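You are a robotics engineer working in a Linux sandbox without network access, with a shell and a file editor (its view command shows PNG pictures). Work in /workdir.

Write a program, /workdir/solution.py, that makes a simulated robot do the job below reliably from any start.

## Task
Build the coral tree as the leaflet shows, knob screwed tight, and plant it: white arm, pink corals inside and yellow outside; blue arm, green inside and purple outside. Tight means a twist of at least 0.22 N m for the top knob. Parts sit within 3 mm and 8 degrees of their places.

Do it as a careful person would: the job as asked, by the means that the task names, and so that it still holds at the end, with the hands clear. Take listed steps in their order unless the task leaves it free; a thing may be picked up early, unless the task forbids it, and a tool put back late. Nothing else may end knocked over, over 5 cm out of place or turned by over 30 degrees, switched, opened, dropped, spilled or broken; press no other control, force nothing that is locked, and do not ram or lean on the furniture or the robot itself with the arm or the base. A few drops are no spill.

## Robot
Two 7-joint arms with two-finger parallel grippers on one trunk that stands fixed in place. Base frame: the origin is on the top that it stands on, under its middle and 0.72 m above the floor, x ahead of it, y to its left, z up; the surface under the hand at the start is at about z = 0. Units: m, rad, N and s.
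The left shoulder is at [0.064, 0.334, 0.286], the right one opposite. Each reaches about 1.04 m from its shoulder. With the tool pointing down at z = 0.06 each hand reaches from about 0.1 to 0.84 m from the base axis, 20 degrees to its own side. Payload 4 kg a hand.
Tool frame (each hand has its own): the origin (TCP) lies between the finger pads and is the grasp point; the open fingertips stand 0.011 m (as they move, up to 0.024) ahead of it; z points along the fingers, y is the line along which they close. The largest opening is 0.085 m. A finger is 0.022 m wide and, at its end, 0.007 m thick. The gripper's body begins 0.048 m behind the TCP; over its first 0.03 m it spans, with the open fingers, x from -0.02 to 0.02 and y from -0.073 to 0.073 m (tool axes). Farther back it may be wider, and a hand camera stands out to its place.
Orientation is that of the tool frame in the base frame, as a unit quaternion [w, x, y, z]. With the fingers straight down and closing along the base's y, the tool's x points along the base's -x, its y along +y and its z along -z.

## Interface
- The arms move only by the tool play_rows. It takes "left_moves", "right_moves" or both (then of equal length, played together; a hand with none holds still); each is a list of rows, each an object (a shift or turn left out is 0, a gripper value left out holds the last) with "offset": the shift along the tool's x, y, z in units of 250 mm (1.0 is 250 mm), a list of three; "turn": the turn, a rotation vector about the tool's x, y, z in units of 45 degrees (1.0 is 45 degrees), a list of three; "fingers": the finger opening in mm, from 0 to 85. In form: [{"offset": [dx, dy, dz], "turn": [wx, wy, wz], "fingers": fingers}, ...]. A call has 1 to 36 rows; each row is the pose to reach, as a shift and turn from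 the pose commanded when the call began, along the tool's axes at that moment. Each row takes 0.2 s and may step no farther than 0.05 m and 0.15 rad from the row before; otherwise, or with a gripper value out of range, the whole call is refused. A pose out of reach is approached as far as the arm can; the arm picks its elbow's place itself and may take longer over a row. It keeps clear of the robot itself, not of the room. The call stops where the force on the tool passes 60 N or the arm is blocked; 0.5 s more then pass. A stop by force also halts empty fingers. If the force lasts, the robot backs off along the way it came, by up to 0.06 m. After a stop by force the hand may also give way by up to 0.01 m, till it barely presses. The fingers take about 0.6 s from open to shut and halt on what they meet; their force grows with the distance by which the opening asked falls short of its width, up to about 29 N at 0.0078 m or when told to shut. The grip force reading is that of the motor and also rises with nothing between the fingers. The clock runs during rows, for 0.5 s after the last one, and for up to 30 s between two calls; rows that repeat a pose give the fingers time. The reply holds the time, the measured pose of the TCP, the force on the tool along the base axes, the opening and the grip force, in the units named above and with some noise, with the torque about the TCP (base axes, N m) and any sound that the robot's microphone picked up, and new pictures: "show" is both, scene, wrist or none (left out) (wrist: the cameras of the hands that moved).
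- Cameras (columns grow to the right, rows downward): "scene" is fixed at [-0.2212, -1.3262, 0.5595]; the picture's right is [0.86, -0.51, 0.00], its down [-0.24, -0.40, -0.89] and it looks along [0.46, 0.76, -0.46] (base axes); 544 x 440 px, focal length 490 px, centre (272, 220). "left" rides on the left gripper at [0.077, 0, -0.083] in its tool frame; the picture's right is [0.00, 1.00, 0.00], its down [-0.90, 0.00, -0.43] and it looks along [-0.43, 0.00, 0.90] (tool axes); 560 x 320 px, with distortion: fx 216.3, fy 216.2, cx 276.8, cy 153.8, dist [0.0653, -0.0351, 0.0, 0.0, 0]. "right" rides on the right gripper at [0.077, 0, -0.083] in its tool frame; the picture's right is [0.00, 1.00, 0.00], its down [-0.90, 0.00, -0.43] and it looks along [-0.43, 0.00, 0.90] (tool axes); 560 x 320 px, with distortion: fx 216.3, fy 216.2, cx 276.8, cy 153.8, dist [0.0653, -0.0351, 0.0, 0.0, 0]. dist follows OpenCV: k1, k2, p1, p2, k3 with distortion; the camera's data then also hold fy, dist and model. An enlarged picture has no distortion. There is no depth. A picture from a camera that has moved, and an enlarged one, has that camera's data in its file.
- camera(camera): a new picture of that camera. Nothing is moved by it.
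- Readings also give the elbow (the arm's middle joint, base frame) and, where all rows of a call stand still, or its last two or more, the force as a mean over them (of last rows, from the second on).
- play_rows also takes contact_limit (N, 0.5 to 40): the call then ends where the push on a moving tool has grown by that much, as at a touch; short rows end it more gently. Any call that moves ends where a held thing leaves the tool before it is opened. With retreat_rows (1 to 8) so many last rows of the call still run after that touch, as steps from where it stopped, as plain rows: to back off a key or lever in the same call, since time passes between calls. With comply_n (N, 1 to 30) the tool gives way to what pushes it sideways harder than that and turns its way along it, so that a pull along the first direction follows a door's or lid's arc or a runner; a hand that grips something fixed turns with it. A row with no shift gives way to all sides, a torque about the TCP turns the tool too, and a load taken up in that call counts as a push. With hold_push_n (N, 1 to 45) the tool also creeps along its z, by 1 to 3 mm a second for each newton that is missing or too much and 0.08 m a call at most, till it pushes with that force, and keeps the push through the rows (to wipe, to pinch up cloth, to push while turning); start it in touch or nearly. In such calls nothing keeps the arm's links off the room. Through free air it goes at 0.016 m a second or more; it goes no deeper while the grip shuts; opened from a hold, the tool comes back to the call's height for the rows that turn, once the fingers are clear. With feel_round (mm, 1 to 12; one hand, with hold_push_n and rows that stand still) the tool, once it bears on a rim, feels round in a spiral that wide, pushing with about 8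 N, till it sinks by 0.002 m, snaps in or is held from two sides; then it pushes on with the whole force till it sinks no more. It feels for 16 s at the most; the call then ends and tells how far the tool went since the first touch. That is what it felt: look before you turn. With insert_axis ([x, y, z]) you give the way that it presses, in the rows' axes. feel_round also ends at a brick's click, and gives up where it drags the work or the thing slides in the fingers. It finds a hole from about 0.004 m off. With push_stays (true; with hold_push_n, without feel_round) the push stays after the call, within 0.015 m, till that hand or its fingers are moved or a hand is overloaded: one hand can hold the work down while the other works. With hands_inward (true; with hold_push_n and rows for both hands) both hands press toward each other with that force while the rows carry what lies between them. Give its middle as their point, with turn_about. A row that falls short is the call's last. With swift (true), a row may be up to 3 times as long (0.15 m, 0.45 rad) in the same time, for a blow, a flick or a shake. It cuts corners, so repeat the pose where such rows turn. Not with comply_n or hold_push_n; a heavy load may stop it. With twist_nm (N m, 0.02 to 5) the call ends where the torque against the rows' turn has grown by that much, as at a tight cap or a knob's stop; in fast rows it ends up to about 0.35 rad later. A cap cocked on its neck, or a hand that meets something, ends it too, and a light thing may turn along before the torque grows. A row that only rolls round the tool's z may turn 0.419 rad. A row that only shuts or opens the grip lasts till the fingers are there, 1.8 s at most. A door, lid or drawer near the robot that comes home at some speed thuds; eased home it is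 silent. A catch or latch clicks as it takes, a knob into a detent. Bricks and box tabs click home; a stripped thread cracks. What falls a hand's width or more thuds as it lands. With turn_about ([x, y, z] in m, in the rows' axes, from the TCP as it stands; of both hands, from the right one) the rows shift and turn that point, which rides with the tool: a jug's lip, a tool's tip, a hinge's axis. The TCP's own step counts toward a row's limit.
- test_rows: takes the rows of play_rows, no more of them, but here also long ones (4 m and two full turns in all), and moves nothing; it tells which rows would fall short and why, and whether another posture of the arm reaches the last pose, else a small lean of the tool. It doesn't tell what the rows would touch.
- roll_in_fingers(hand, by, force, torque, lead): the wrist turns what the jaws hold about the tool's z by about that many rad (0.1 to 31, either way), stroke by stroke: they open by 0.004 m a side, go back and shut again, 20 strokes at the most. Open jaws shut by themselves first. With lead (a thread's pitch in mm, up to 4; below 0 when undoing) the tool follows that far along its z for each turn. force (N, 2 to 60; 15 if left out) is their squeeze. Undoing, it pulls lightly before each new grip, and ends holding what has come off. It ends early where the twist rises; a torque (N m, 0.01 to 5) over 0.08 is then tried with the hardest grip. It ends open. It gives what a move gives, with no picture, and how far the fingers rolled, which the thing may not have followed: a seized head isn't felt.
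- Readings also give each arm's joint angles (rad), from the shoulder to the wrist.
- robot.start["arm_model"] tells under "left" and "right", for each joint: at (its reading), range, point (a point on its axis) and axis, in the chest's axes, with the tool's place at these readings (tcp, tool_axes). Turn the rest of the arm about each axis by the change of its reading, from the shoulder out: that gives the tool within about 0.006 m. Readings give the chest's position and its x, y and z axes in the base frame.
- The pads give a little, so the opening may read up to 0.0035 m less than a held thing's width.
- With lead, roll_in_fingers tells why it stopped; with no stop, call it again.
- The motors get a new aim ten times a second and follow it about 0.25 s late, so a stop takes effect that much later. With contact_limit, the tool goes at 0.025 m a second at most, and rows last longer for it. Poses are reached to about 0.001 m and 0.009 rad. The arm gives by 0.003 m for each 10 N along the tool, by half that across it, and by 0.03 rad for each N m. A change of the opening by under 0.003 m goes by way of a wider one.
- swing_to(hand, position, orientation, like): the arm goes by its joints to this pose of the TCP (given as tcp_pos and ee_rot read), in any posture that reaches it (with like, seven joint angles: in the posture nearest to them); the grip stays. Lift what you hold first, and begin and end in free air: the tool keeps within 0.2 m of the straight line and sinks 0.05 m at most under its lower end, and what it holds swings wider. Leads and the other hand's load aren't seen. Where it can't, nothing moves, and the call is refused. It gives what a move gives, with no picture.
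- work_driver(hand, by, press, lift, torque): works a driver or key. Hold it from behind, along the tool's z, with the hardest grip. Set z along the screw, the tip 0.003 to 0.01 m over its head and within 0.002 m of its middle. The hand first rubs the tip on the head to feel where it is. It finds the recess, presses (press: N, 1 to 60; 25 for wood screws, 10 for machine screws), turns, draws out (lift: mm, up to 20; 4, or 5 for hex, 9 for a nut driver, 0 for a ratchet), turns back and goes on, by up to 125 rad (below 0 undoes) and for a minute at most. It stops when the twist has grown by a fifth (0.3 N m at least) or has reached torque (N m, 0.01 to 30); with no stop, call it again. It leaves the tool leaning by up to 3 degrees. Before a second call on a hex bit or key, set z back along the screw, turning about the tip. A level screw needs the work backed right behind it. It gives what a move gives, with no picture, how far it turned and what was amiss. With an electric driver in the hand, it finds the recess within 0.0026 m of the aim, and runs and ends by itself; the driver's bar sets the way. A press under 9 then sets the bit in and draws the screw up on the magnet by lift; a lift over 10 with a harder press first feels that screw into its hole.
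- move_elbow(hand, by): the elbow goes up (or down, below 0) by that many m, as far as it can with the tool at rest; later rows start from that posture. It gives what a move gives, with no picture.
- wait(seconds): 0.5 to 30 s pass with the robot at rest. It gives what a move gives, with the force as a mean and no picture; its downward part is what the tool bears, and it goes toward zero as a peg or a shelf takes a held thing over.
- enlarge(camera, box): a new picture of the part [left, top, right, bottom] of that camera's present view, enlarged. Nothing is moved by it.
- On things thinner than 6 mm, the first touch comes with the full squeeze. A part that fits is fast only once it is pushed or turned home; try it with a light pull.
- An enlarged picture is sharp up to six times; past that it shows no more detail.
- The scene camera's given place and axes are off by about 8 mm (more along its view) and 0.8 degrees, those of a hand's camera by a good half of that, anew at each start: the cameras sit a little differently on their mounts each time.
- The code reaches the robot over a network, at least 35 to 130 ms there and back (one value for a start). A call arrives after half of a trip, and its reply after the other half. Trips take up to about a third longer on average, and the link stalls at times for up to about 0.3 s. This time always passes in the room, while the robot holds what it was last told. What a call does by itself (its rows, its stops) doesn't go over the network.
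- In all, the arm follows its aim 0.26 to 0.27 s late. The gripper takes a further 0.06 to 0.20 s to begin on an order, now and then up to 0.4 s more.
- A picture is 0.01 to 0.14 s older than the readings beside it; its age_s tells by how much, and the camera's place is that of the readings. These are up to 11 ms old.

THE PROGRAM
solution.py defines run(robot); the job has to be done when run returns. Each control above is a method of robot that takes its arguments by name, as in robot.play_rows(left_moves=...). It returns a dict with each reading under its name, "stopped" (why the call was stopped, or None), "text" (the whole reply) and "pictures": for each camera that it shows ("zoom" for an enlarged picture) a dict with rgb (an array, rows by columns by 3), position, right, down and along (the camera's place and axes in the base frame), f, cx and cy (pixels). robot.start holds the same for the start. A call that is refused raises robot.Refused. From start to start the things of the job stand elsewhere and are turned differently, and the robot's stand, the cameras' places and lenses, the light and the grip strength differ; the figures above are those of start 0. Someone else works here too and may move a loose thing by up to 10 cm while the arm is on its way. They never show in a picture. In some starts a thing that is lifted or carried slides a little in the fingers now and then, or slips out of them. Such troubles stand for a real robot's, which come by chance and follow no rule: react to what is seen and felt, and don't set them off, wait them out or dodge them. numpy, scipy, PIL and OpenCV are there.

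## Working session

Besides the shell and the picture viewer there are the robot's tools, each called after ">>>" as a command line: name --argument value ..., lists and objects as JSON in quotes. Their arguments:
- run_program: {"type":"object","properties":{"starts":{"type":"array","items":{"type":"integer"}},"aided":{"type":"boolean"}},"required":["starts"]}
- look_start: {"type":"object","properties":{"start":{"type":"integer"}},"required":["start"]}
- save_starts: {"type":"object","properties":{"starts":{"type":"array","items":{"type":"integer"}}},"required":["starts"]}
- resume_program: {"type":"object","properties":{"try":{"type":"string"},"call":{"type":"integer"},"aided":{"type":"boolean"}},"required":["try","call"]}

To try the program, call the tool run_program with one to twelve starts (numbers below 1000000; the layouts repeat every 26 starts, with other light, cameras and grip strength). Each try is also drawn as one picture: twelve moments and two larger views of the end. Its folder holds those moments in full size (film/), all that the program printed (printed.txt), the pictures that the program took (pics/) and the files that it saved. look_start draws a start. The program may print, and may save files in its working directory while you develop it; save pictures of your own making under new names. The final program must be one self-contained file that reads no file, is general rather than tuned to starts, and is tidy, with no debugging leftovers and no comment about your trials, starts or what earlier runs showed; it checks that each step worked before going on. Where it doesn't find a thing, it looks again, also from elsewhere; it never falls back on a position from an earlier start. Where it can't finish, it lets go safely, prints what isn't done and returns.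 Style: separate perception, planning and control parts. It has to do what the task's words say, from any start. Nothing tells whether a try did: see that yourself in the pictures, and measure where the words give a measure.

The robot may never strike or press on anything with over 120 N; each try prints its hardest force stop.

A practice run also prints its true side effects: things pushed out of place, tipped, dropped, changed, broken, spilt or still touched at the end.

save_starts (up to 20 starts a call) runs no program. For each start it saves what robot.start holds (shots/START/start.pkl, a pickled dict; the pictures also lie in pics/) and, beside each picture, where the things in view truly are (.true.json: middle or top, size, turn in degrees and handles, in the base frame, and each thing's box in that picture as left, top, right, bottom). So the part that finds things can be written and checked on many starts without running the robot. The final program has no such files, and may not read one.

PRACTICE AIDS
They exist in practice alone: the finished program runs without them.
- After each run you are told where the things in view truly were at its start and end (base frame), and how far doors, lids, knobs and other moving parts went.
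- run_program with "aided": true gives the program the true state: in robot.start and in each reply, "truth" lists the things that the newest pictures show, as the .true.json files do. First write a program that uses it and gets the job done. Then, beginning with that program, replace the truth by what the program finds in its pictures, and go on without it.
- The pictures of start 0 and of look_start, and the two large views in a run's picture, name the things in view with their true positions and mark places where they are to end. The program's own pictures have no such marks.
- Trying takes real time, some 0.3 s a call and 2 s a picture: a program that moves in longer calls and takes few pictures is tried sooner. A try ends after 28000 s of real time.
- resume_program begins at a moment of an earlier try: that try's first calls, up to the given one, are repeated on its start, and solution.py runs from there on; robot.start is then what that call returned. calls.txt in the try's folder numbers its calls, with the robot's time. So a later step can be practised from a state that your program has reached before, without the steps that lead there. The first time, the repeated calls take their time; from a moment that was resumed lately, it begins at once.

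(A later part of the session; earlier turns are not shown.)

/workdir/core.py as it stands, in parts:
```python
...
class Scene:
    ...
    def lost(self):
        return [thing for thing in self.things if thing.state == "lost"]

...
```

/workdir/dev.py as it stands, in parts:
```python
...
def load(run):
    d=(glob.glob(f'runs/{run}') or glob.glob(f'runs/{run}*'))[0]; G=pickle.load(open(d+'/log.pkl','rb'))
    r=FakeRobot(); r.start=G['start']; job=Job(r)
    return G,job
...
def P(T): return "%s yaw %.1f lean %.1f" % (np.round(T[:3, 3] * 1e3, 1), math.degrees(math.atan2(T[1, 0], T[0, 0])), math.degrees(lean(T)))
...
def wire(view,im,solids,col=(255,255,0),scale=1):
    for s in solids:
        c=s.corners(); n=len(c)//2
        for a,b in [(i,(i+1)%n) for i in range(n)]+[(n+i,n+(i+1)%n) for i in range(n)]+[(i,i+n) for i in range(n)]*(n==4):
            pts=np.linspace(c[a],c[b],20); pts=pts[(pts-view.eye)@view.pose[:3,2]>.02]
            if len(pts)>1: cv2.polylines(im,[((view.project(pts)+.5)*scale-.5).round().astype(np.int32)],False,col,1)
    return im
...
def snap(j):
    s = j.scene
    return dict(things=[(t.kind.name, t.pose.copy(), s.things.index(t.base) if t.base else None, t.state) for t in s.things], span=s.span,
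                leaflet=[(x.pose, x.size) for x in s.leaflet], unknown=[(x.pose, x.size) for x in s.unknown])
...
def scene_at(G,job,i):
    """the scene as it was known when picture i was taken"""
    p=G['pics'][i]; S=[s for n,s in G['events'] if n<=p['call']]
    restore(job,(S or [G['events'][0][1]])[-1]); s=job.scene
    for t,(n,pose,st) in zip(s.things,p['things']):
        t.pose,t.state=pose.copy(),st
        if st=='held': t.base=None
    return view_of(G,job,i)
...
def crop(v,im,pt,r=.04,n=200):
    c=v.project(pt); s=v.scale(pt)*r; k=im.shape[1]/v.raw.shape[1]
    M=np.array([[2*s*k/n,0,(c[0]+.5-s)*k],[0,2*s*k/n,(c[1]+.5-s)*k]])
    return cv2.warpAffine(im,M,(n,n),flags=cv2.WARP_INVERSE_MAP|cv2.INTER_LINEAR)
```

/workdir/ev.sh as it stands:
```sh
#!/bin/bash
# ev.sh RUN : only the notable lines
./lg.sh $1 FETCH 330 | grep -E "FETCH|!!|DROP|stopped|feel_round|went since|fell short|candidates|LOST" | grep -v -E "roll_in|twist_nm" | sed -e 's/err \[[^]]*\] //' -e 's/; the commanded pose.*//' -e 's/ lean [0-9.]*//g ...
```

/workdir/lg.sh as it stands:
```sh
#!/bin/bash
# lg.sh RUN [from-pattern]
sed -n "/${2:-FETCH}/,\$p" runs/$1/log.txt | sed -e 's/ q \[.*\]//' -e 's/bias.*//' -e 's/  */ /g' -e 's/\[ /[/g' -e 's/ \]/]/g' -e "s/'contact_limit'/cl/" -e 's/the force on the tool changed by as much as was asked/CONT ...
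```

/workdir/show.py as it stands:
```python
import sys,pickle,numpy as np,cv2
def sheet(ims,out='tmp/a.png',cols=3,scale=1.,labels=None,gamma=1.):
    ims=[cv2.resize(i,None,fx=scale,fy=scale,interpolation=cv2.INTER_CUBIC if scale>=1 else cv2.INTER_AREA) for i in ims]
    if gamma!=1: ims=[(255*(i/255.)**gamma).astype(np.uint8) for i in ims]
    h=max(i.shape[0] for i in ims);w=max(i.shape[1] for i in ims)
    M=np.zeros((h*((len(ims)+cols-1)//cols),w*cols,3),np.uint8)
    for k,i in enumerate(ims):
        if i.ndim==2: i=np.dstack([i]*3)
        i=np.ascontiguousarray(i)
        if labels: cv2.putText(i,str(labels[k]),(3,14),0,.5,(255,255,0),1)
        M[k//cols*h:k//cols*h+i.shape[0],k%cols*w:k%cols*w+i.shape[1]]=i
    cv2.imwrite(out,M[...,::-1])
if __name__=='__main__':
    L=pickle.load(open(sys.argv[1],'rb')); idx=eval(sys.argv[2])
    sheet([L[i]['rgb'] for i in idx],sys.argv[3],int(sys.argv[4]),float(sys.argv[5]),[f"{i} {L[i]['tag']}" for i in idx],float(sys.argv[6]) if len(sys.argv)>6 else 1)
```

>>> run_program --starts '[1,17,6,10,2,8]' --aided true

```text
start 1: the program ran to its end; ended at 1564 s after 663 calls; force stops 0; side effects: none; picture: runs/028_start1/film.png
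truly, at the start (base frame, m): ballast weight middle [0.215, -0.334, 0.008], turned -106.0 degrees; ballast weight middle [0.414, -0.389, 0.008], turned -94.0 degrees; long collar middle [0.109, -0.686, 0.025], turned -103.0 degrees; white arm middle [0.368, -0.911, 0.006], turned 14.0 degrees; long collar middle [0.244, -0.737, 0.025], turned -85.0 degrees; blue arm middle [0.231, -0.799, 0.006], turned 3.0 degrees; short collar middle [0.247, -0.668, 0.013], turned -103.0 degrees; number tag middle [0.409, -0.709, 0.004], turned -63.0 degrees; pink coral middle [0.274, -0.232, 0.033], turned -83.0 degrees; pink coral middle [0.374, -0.163, 0.033], turned -33.0 degrees; yellow coral middle [0.428, -0.156, 0.041], turned -83.0 degrees; yellow coral middle [0.328, -0.225, 0.041], turned -33.0 degrees; green coral middle [0.267, -0.176, 0.029], turned -83.0 degrees; green coral middle [0.381, -0.218, 0.029], turned -33.0 degrees; purple coral middle [0.321, -0.17, 0.037], turned -83.0 degrees; purple coral middle [0.435, -0.212, 0.037], turned -33.0 degrees
truly, at the end (base frame, m): ballast weight middle [0.291, -0.448, 0.02], turned 90.0 degrees; ballast weight middle [0.29, -0.592, 0.02], turned -90.0 degrees; long collar middle [0.29, -0.52, 0.099], turned -90.0 degrees; white arm middle [0.29, -0.519, 0.068], turned 90.0 degrees; long collar middle [0.289, -0.52, 0.037], turned 90.0 degrees; blue arm middle [0.289, -0.52, 0.13], turned 180.0 degrees; short collar middle [0.29, -0.52, 0.148], turned 0.0 degrees; number tag middle [0.29, -0.52, 0.165], turned -91.0 degrees; pink coral middle [0.289, -0.44, 0.083], turned -139.0 degrees; pink coral middle [0.289, -0.599, 0.083], turned -119.0 degrees; yellow coral middle [0.289, -0.39, 0.091], turned -135.0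 degrees; yellow coral middle [0.29, -0.65, 0.091], turned 120.0 degrees; green coral middle [0.349, -0.52, 0.141], turned -90.0 degrees; green coral middle [0.229, -0.52, 0.141], turned 45.0 degrees; purple coral middle [0.398, -0.521, 0.148], turned -165.0 degrees; purple coral middle [0.179, -0.52, 0.148], turned 17.0 degrees
Trying again, as the blue arm has slipped out of the fingers.
Trying again, as the pink coral has slipped out of the fingers.
Trying again, as the yellow coral has slipped out of the fingers.
Trying again, as the green coral has slipped out of the fingers.
Trying again, as the purple coral has slipped out of the fingers.
The coral tree is built, tight and planted.
sim 1564 s, real 1371 s, 661 calls, 102 pictures

start 17: the program ran to its end; ended at 1453 s after 602 calls; force stops 0; side effects: none; picture: runs/028_start17/film.png
truly, at the start (base frame, m): ballast weight middle [0.206, -0.301, 0.008], turned -110.0 degrees; ballast weight middle [0.388, -0.292, 0.008], turned -122.0 degrees; long collar middle [0.051, -0.606, 0.025], turned -63.0 degrees; white arm middle [0.372, -0.923, 0.006], turned 3.0 degrees; long collar middle [0.125, -0.718, 0.025], turned -75.0 degrees; blue arm middle [0.23, -0.82, 0.006], turned -9.0 degrees; short collar middle [0.398, -0.661, 0.013], turned -112.0 degrees; number tag middle [0.392, -0.725, 0.004], turned -85.0 degrees; pink coral middle [0.223, -0.193, 0.033], turned -83.0 degrees; pink coral middle [0.323, -0.124, 0.033], turned -33.0 degrees; yellow coral middle [0.376, -0.117, 0.041], turned -83.0 degrees; yellow coral middle [0.276, -0.187, 0.041], turned -33.0 degrees; green coral middle [0.215, -0.138, 0.029], turned -83.0 degrees; green coral middle [0.33, -0.179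, 0.029], turned -33.0 degrees; purple coral middle [0.269, -0.131, 0.037], turned -83.0 degrees; purple coral middle [0.384, -0.173, 0.037], turned -33.0 degrees
truly, at the end (base frame, m): ballast weight middle [0.291, -0.447, 0.02], turned -90.0 degrees; ballast weight middle [0.29, -0.591, 0.02], turned 90.0 degrees; long collar middle [0.29, -0.519, 0.037], turned 0.0 degrees; white arm middle [0.29, -0.52, 0.068], turned 90.0 degrees; long collar middle [0.29, -0.52, 0.099], turned 0.0 degrees; blue arm middle [0.291, -0.52, 0.13], turned 0.0 degrees; short collar middle [0.291, -0.519, 0.148], turned -90.0 degrees; number tag middle [0.291, -0.52, 0.165], turned -90.0 degrees; pink coral middle [0.291, -0.6, 0.083], turned -165.0 degrees; pink coral middle [0.29, -0.44, 0.083], turned -30.0 degrees; yellow coral middle [0.29, -0.65, 0.09], turned 120.0 degrees; yellow coral middle [0.29, -0.39, 0.091], turned -67.0 degrees; green coral middle [0.23, -0.521, 0.141], turned 121.0 degrees; green coral middle [0.35, -0.52, 0.141], turned -178.0 degrees; purple coral middle [0.401, -0.52, 0.148], turned -164.0 degrees; purple coral middle [0.181, -0.521, 0.148], turned 1.0 degrees
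Trying again, as the long collar has slipped out of the fingers.
Trying again, as the pink coral has slipped out of the fingers.
Trying again, as the fingers did not close on the pink coral.
Trying again, as the yellow coral has slipped out of the fingers.
Trying again, as the green coral has slipped out of the fingers.
Trying again, as the purple coral has slipped out of the fingers.
The coral tree is built, tight and planted.
sim 1453 s, real 1300 s, 602 calls, 93 pictures

start 6: the program ran to its end; ended at 1334 s after 483 calls; force stops 0; side effects: none; picture: runs/028_start6/film.png
truly, at the start (base frame, m): ballast weight middle [0.113, 0.022, 0.008], turned -71.0 degrees; ballast weight middle [0.415, 0.075, 0.008], turned -112.0 degrees; long collar middle [0.136, -0.28, 0.025], turned -111.0 degrees; white arm middle [0.37, -0.48, 0.006], turned 0.0 degrees; long collar middle [0.249, -0.326, 0.025], turned -63.0 degrees; blue arm middle [0.285, -0.409, 0.006], turned 4.0 degrees; short collar middle [0.378, -0.267, 0.013], turned -107.0 degrees; number tag middle [0.36, -0.328, 0.004], turned -91.0 degrees; pink coral middle [0.19, 0.201, 0.033], turned -102.0 degrees; pink coral middle [0.307, 0.233, 0.033], turned -52.0 degrees; yellow coral middle [0.36, 0.221, 0.041], turned -102.0 degrees; yellow coral middle [0.242, 0.189, 0.041], turned -52.0 degrees; green coral middle [0.201, 0.255, 0.029], turned -102.0 degrees; green coral middle [0.295, 0.178, 0.029], turned -52.0 degrees; purple coral middle [0.254, 0.244, 0.037], turned -102.0 degrees; purple coral middle [0.348, 0.166, 0.037], turned -52.0 degrees
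truly, at the end (base frame, m): ballast weight middle [0.291, -0.047, 0.02], turned 90.0 degrees; ballast weight middle [0.291, -0.19, 0.02], turned -90.0 degrees; long collar middle [0.291, -0.119, 0.037], turned 0.0 degrees; white arm middle [0.29, -0.119, 0.068], turned 90.0 degrees; long collar middle [0.29, -0.119, 0.099], turned 0.0 degrees; blue arm middle [0.29, -0.119, 0.13], turned 0.0 degrees; short collar middle [0.291, -0.119, 0.148], turned -1.0 degrees; number tag middle [0.291, -0.119, 0.165], turned -90.0 degrees; pink coral middle [0.186, 0.156, 0.019], turned 114.0 degrees; pink coral middle [0.29, -0.2, 0.083], turned -105.0 degrees; yellow coral middle [0.36, 0.221, 0.041], turned -102.0 degrees; yellow coral middle [0.242, 0.189, 0.041], turned -52.0 degrees; green coral middle [0.202, 0.255, 0.029], turned -102.0 degrees; green coral middle [0.295, 0.178, 0.029], turned -52.0 degrees; purple coral middle [0.254, 0.244, 0.037], turned -102.0 degrees; purple coral middle [0.348, 0.166, 0.037], turned -52.0 degrees
Trying again, as the short collar has slipped out of the fingers.
Trying again, as the pink coral has slipped out of the fingers.
Trying again, as no hand can bring the pink coral to its place.
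Trying again, as no hand can bring the pink coral to its place.
Trying again, as no hand can bring the pink coral to its place.
Trying again, as no hand can bring the pink coral to its place.
Giving up, as no hand can bring the pink coral to its place.
Not done: pink coral, yellow coral, yellow coral, green coral, green coral, purple coral, purple coral.
sim 1334 s, real 2341 s, 481 calls, 78 pictures

start 10: the program ran to its end; ended at 1411 s after 592 calls; force stops 0; side effects: none; picture: runs/028_start10/film.png
truly, at the start (base frame, m): ballast weight middle [0.118, -0.049, 0.008], turned -62.0 degrees; ballast weight middle [0.43, 0.064, 0.008], turned -80.0 degrees; long collar middle [0.206, -0.26, 0.025], turned -73.0 degrees; white arm middle [0.365, -0.548, 0.006], turned 11.0 degrees; long collar middle [0.239, -0.352, 0.025], turned -99.0 degrees; blue arm middle [0.279, -0.463, 0.006], turned 0.0 degrees; short collar middle [0.445, -0.298, 0.013], turned -120.0 degrees; number tag middle [0.422, -0.375, 0.004], turned -77.0 degrees; pink coral middle [0.3, 0.168, 0.033], turned -92.0 degrees; pink coral middle [0.409, 0.221, 0.033], turned -42.0 degrees; yellow coral middle [0.463, 0.219, 0.041], turned -92.0 degrees; yellow coral middle [0.354, 0.166, 0.041], turned -42.0 degrees; green coral middle [0.301, 0.224, 0.029], turned -92.0 degrees; green coral middle [0.408, 0.165, 0.029], turned -42.0 degrees; purple coral middle [0.355, 0.222, 0.037], turned -92.0 degrees; purple coral middle [0.462, 0.163, 0.037], turned -42.0 degrees
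truly, at the end (base frame, m): ballast weight middle [0.34, -0.1, 0.02], turned 90.0 degrees; ballast weight middle [0.341, -0.243, 0.02], turned -90.0 degrees; long collar middle [0.341, -0.171, 0.037], turned 0.0 degrees; white arm middle [0.34, -0.171, 0.068], turned 90.0 degrees; long collar middle [0.34, -0.171, 0.099], turned -90.0 degrees; blue arm middle [0.34, -0.171, 0.13], turned 0.0 degrees; short collar middle [0.34, -0.171, 0.148], turned -90.0 degrees; number tag middle [0.341, -0.171, 0.165], turned 0.0 degrees; pink coral middle [0.34, -0.25, 0.083], turned -177.0 degrees; pink coral middle [0.34, -0.091, 0.083], turned -177.0 degrees; yellow coral middle [0.341, -0.04, 0.091], turned -59.0 degrees; yellow coral middle [0.34, -0.3, 0.09], turned 36.0 degrees; green coral middle [0.401, -0.17, 0.141], turned -105.0 degrees; green coral middle [0.281, -0.17, 0.141], turned -45.0 degrees; purple coral middle [0.23, -0.171, 0.148], turned -92.0 degrees; purple coral middle [0.45, -0.171, 0.148], turned -37.0 degrees
Trying again, as the long collar has slipped out of the fingers.
Trying again, as the pink coral has slipped out of the fingers.
Trying again, as the pink coral has slipped out of the fingers.
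Trying again, as the yellow coral has slipped out of the fingers.
Trying again, as the purple coral has slipped out of the fingers.
The coral tree is built, tight and planted.
sim 1411 s, real 1195 s, 590 calls, 88 pictures

start 2: the program ran to its end; ended at 1873 s after 781 calls; force stops 0; side effects: none; picture: runs/028_start2/film.png
truly, at the start (base frame, m): ballast weight middle [0.181, -0.317, 0.008], turned -104.0 degrees; ballast weight middle [0.386, -0.352, 0.008], turned -96.0 degrees; long collar middle [0.098, -0.664, 0.025], turned -80.0 degrees; white arm middle [0.278, -0.884, 0.006], turned -2.0 degrees; long collar middle [0.199, -0.687, 0.025], turned -88.0 degrees; blue arm middle [0.338, -0.795, 0.006], turned 2.0 degrees; short collar middle [0.309, -0.731, 0.013], turned -124.0 degrees; number tag middle [0.391, -0.729, 0.004], turned -86.0 degrees; pink coral middle [0.21, -0.2, 0.033], turned -99.0 degrees; pink coral middle [0.326, -0.162, 0.033], turned -49.0 degrees; yellow coral middle [0.379, -0.171, 0.041], turned -99.0 degrees; yellow coral middle [0.263, -0.209, 0.041], turned -49.0 degrees; green coral middle [0.219, -0.144, 0.029], turned -99.0 degrees; green coral middle [0.316, -0.217, 0.029], turned -49.0 degrees; purple coral middle [0.272, -0.154, 0.037], turned -99.0 degrees; purple coral middle [0.37, -0.226, 0.037], turned -49.0 degrees
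truly, at the end (base frame, m): ballast weight middle [0.29, -0.448, 0.02], turned -90.0 degrees; ballast weight middle [0.29, -0.591, 0.02], turned -90.0 degrees; long collar middle [0.291, -0.52, 0.099], turned 0.0 degrees; white arm middle [0.29, -0.52, 0.068], turned 90.0 degrees; long collar middle [0.291, -0.519, 0.037], turned 180.0 degrees; blue arm middle [0.291, -0.52, 0.13], turned 0.0 degrees; short collar middle [0.291, -0.519, 0.148], turned -90.0 degrees; number tag middle [0.291, -0.52, 0.165], turned -91.0 degrees; pink coral middle [0.29, -0.599, 0.083], turned 167.0 degrees; pink coral middle [0.29, -0.44, 0.083], turned -43.0 degrees; yellow coral middle [0.29, -0.649, 0.091], turned -116.0 degrees; yellow coral middle [0.29, -0.389, 0.091], turned -180.0 degrees; green coral middle [0.35, -0.52, 0.141], turned 135.0 degrees; green coral middle [0.231, -0.52, 0.141], turned -38.0 degrees; purple coral middle [0.401, -0.519, 0.148], turned 144.0 degrees; purple coral middle [0.181, -0.52, 0.148], turned -158.0 degrees
Trying again, as the long collar has slipped out of the fingers.
Trying again, as the long collar has slipped out of the fingers.
Trying again, as the top knob is not where it was.
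Trying again, as the pink coral has slipped out of the fingers.
Trying again, as the yellow coral has slipped out of the fingers.
Trying again, as the yellow coral has slipped out of the fingers.
Trying again, as the fingers did not close on the yellow coral.
Trying again, as no hand can bring the yellow coral to its place.
Trying again, as the purple coral has slipped out of the fingers.
Trying again, as the purple coral has slipped out of the fingers.
The coral tree is built, tight and planted.
sim 1873 s, real 1751 s, 781 calls, 122 pictures

start 8: the program ran to its end; ended at 990 s after 397 calls; force stops 0; side effects: none; picture: runs/028_start8/film.png
truly, at the start (base frame, m): ballast weight middle [0.068, 0.134, 0.008], turned -72.0 degrees; ballast weight middle [0.352, 0.199, 0.008], turned -114.0 degrees; white arm middle [0.336, -0.348, 0.006], turned 3.0 degrees; long collar middle [0.137, -0.056, 0.025], turned -85.0 degrees; blue arm middle [0.272, -0.273, 0.006], turned 5.0 degrees; short collar middle [0.252, -0.128, 0.013], turned -120.0 degrees; number tag middle [0.325, -0.165, 0.004], turned -88.0 degrees; pink coral middle [0.179, 0.334, 0.033], turned -77.0 degrees; pink coral middle [0.271, 0.413, 0.033], turned -27.0 degrees; yellow coral middle [0.324, 0.425, 0.041], turned -77.0 degrees; yellow coral middle [0.231, 0.346, 0.041], turned -27.0 degrees; green coral middle [0.166, 0.389, 0.029], turned -77.0 degrees; green coral middle [0.284, 0.359, 0.029], turned -27.0 degrees; purple coral middle [0.219, 0.401, 0.037], turned -77.0 degrees; purple coral middle [0.337, 0.371, 0.037], turned -27.0 degrees; top knob middle [0.233, 0.187, 0.018], turned -114.0 degrees
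truly, at the end (base frame, m): ballast weight middle [0.24, -0.042, 0.02], turned 90.0 degrees; ballast weight middle [0.24, 0.102, 0.02], turned -90.0 degrees; long collar middle [0.239, 0.03, 0.037], turned -90.0 degrees; white arm middle [0.24, 0.03, 0.068], turned 90.0 degrees; long collar middle [0.24, 0.03, 0.099], turned 0.0 degrees; blue arm middle [0.24, 0.03, 0.13], turned 0.0 degrees; short collar middle [0.239, 0.03, 0.149], turned 180.0 degrees; number tag middle [0.24, 0.03, 0.165], turned -91.0 degrees; pink coral middle [0.179, 0.334, 0.033], turned -77.0 degrees; pink coral middle [0.271, 0.413, 0.033], turned -27.0 degrees; yellow coral middle [0.324, 0.425, 0.041], turned -77.0 degrees; yellow coral middle [0.231, 0.346, 0.041], turned -27.0 degrees; green coral middle [0.166, 0.389, 0.029], turned -77.0 degrees; green coral middle [0.284, 0.359, 0.029], turned -27.0 degrees; purple coral middle [0.219, 0.401, 0.037], turned -77.0 degrees; purple coral middle [0.337, 0.371, 0.037], turned -27.0 degrees
Trying again, as the long collar is not between the fingers.
Trying again, as the top knob has slipped out of the fingers.
Trying again, as no hand can bring the top knob to its place.
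Trying again, as no hand can bring the top knob to its place.
Trying again, as no hand can bring the top knob to its place.
Trying again, as no hand can bring the top knob to its place.
Giving up, as no hand can bring the top knob to its place.
Not done: top knob, pink coral, pink coral, yellow coral, yellow coral, green coral, green coral, purple coral, purple coral, tightening the knob.
sim 990 s, real 1021 s, 397 calls, 65 pictures
```

```bash
cd /workdir; grep -m1 FETCH runs/028_start10/log.txt | cut -c1-200; ./ev.sh 028_start6 170 | sed -n '/FORCED pink/,$p' | head -14; echo; ./ev.sh 028_start8 170 | grep -B1 -A12 'FORCED top'; cat > t44.py <<'EOF'
from dev import *
ims=[]
for run,name in zip(sys.argv[1::2],sys.argv[2::2]):
    G,job=load(run); L=G['pics']
    for i in (len(L)-3,len(L)-2,len(L)-1):
        v=scene_at(G,job,i); t=job.scene.lost()[0]; im=v.raw.copy(); wire(v,im,t.solids); ims.append(crop(v,im,t.middle,.13,400)); print(P(t.pose))
    t.state='loose'; pickle.dump(snap(job),open('tmp/fail_%s.pkl'%name,'wb'))
sheet(ims,'tmp/a.png',3,1)
EOF
python t44.py 028_start6 6_x 028_start8 8_x
```

```text
  89.5 FETCH ballast weight right tilt -12 off 0 gap 11 cost 0.84 (pick 0.00) from [430.1  64.3   0. ] yaw -169.8 lean 0.0 to [ 340.1 -242.5   12. ] yaw -180.0 lean 0.0
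1001.9 !! FORCED pink coral
1003.1 LOST pink coral
1004.3 DROP #393 r [196.5 217.8 129.7] yaw -147.1 F [-0.6 0. 0.1] M [0.04 -0.02 0.] op 39.9 None
1004.3 !! play Mishap('the pink coral has slipped out of the fingers')
1004.3 candidates pink coral 0.0s []
1011.2 candidates pink coral 1.8s [(0.92, '[189.3 163.6 17.4] yaw 70.1 l')]
1033.0 candidates pink coral 7.1s [(0.76, '[189.5 164.4 17.6] yaw 72.1 l')]
1033.0 FETCH pink coral right tilt -12 off -2 gap 11 from [307.4 233.3 22.] yaw 167.9 to [290.8 -199. 74.] yaw 119.9
1070.4 LOST pink coral
1070.4 candidates pink coral 0.0s []
1106.3 candidates pink coral 1.9s [(0.92, '[188. 161.1 14.1] yaw 69.5 ')]
1126.0 candidates pink coral 7.1s [(0.75, '[189.6 164.5 17.7] yaw 72.3 l')]
1126.0 LOST pink coral
1126.0 candidates pink coral 0.0s []

 419.7 play 8 #180 r [233.5 187.1 99.7] yaw -59.7 F [0.9 -0.2 0.] M [-0.06 0.01 -0.01] op 35.6 the arm fell short
 421.1 !! FORCED top knob
 422.5 LOST top knob
 423.7 DROP #183 r [246.4 183.2 99.1] yaw -59.7 F [0.3 0. -0.3] M [-0.01 -0.04 0.03] op 49.1 None
 423.7 !! play Mishap('the top knob has slipped out of the fingers')
 423.7 candidates top knob 0.0s []
 433.7 candidates top knob 1.1s [(0.83, '[292.9 178.9 18.] yaw -127.5 ')]
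 454.5 candidates top knob 1.0s [(0.75, '[293. 178.5 18.] yaw -128.2 ')]
 454.5 FETCH white arm right tilt -22 off 50 gap 11 from [336.3 -347.3 0.] yaw 2.7 to [240. 30.1 62.] yaw 89.7
 514.3 FETCH long collar right tilt 22 off 3 gap 11 from [136.9 -130.6 0.] yaw 16.8 to [360. 287.3 0.] yaw -60.0
 557.8 FETCH long collar right tilt 48 off -0 gap 11 from [360. 287.3 0.] yaw -60.0 to [240. 30.1 74.] yaw 89.7
 620.5 FETCH blue arm right tilt -12 off 33 gap 11 from [272.8 -271.7 0.] yaw 5.0 to [240.1 30.3 124.] yaw -0.3
 662.1 FETCH short collar right tilt -0 off 0 gap 11 from [340. 207.3 0.] yaw 30.0 to [240.4 30.4 136.] yaw -0.3
 694.6 FETCH number tag right tilt -0 off 0 gap 11 from [325.3 -164.8 0.] yaw 1.6 to [240.5 30.4 161.] yaw -0.3
[189.4 164.4  17.7] yaw 72.5 lean 121.4
[189.4 164.4  17.7] yaw 72.5 lean 121.4
[189.4 164.4  17.7] yaw 72.5 lean 121.4
[292.9 178.5  18. ] yaw -128.4 lean 90.0
[292.9 178.5  18. ] yaw -128.4 lean 90.0
[292.9 178.5  18. ] yaw -128.4 lean 90.0
```

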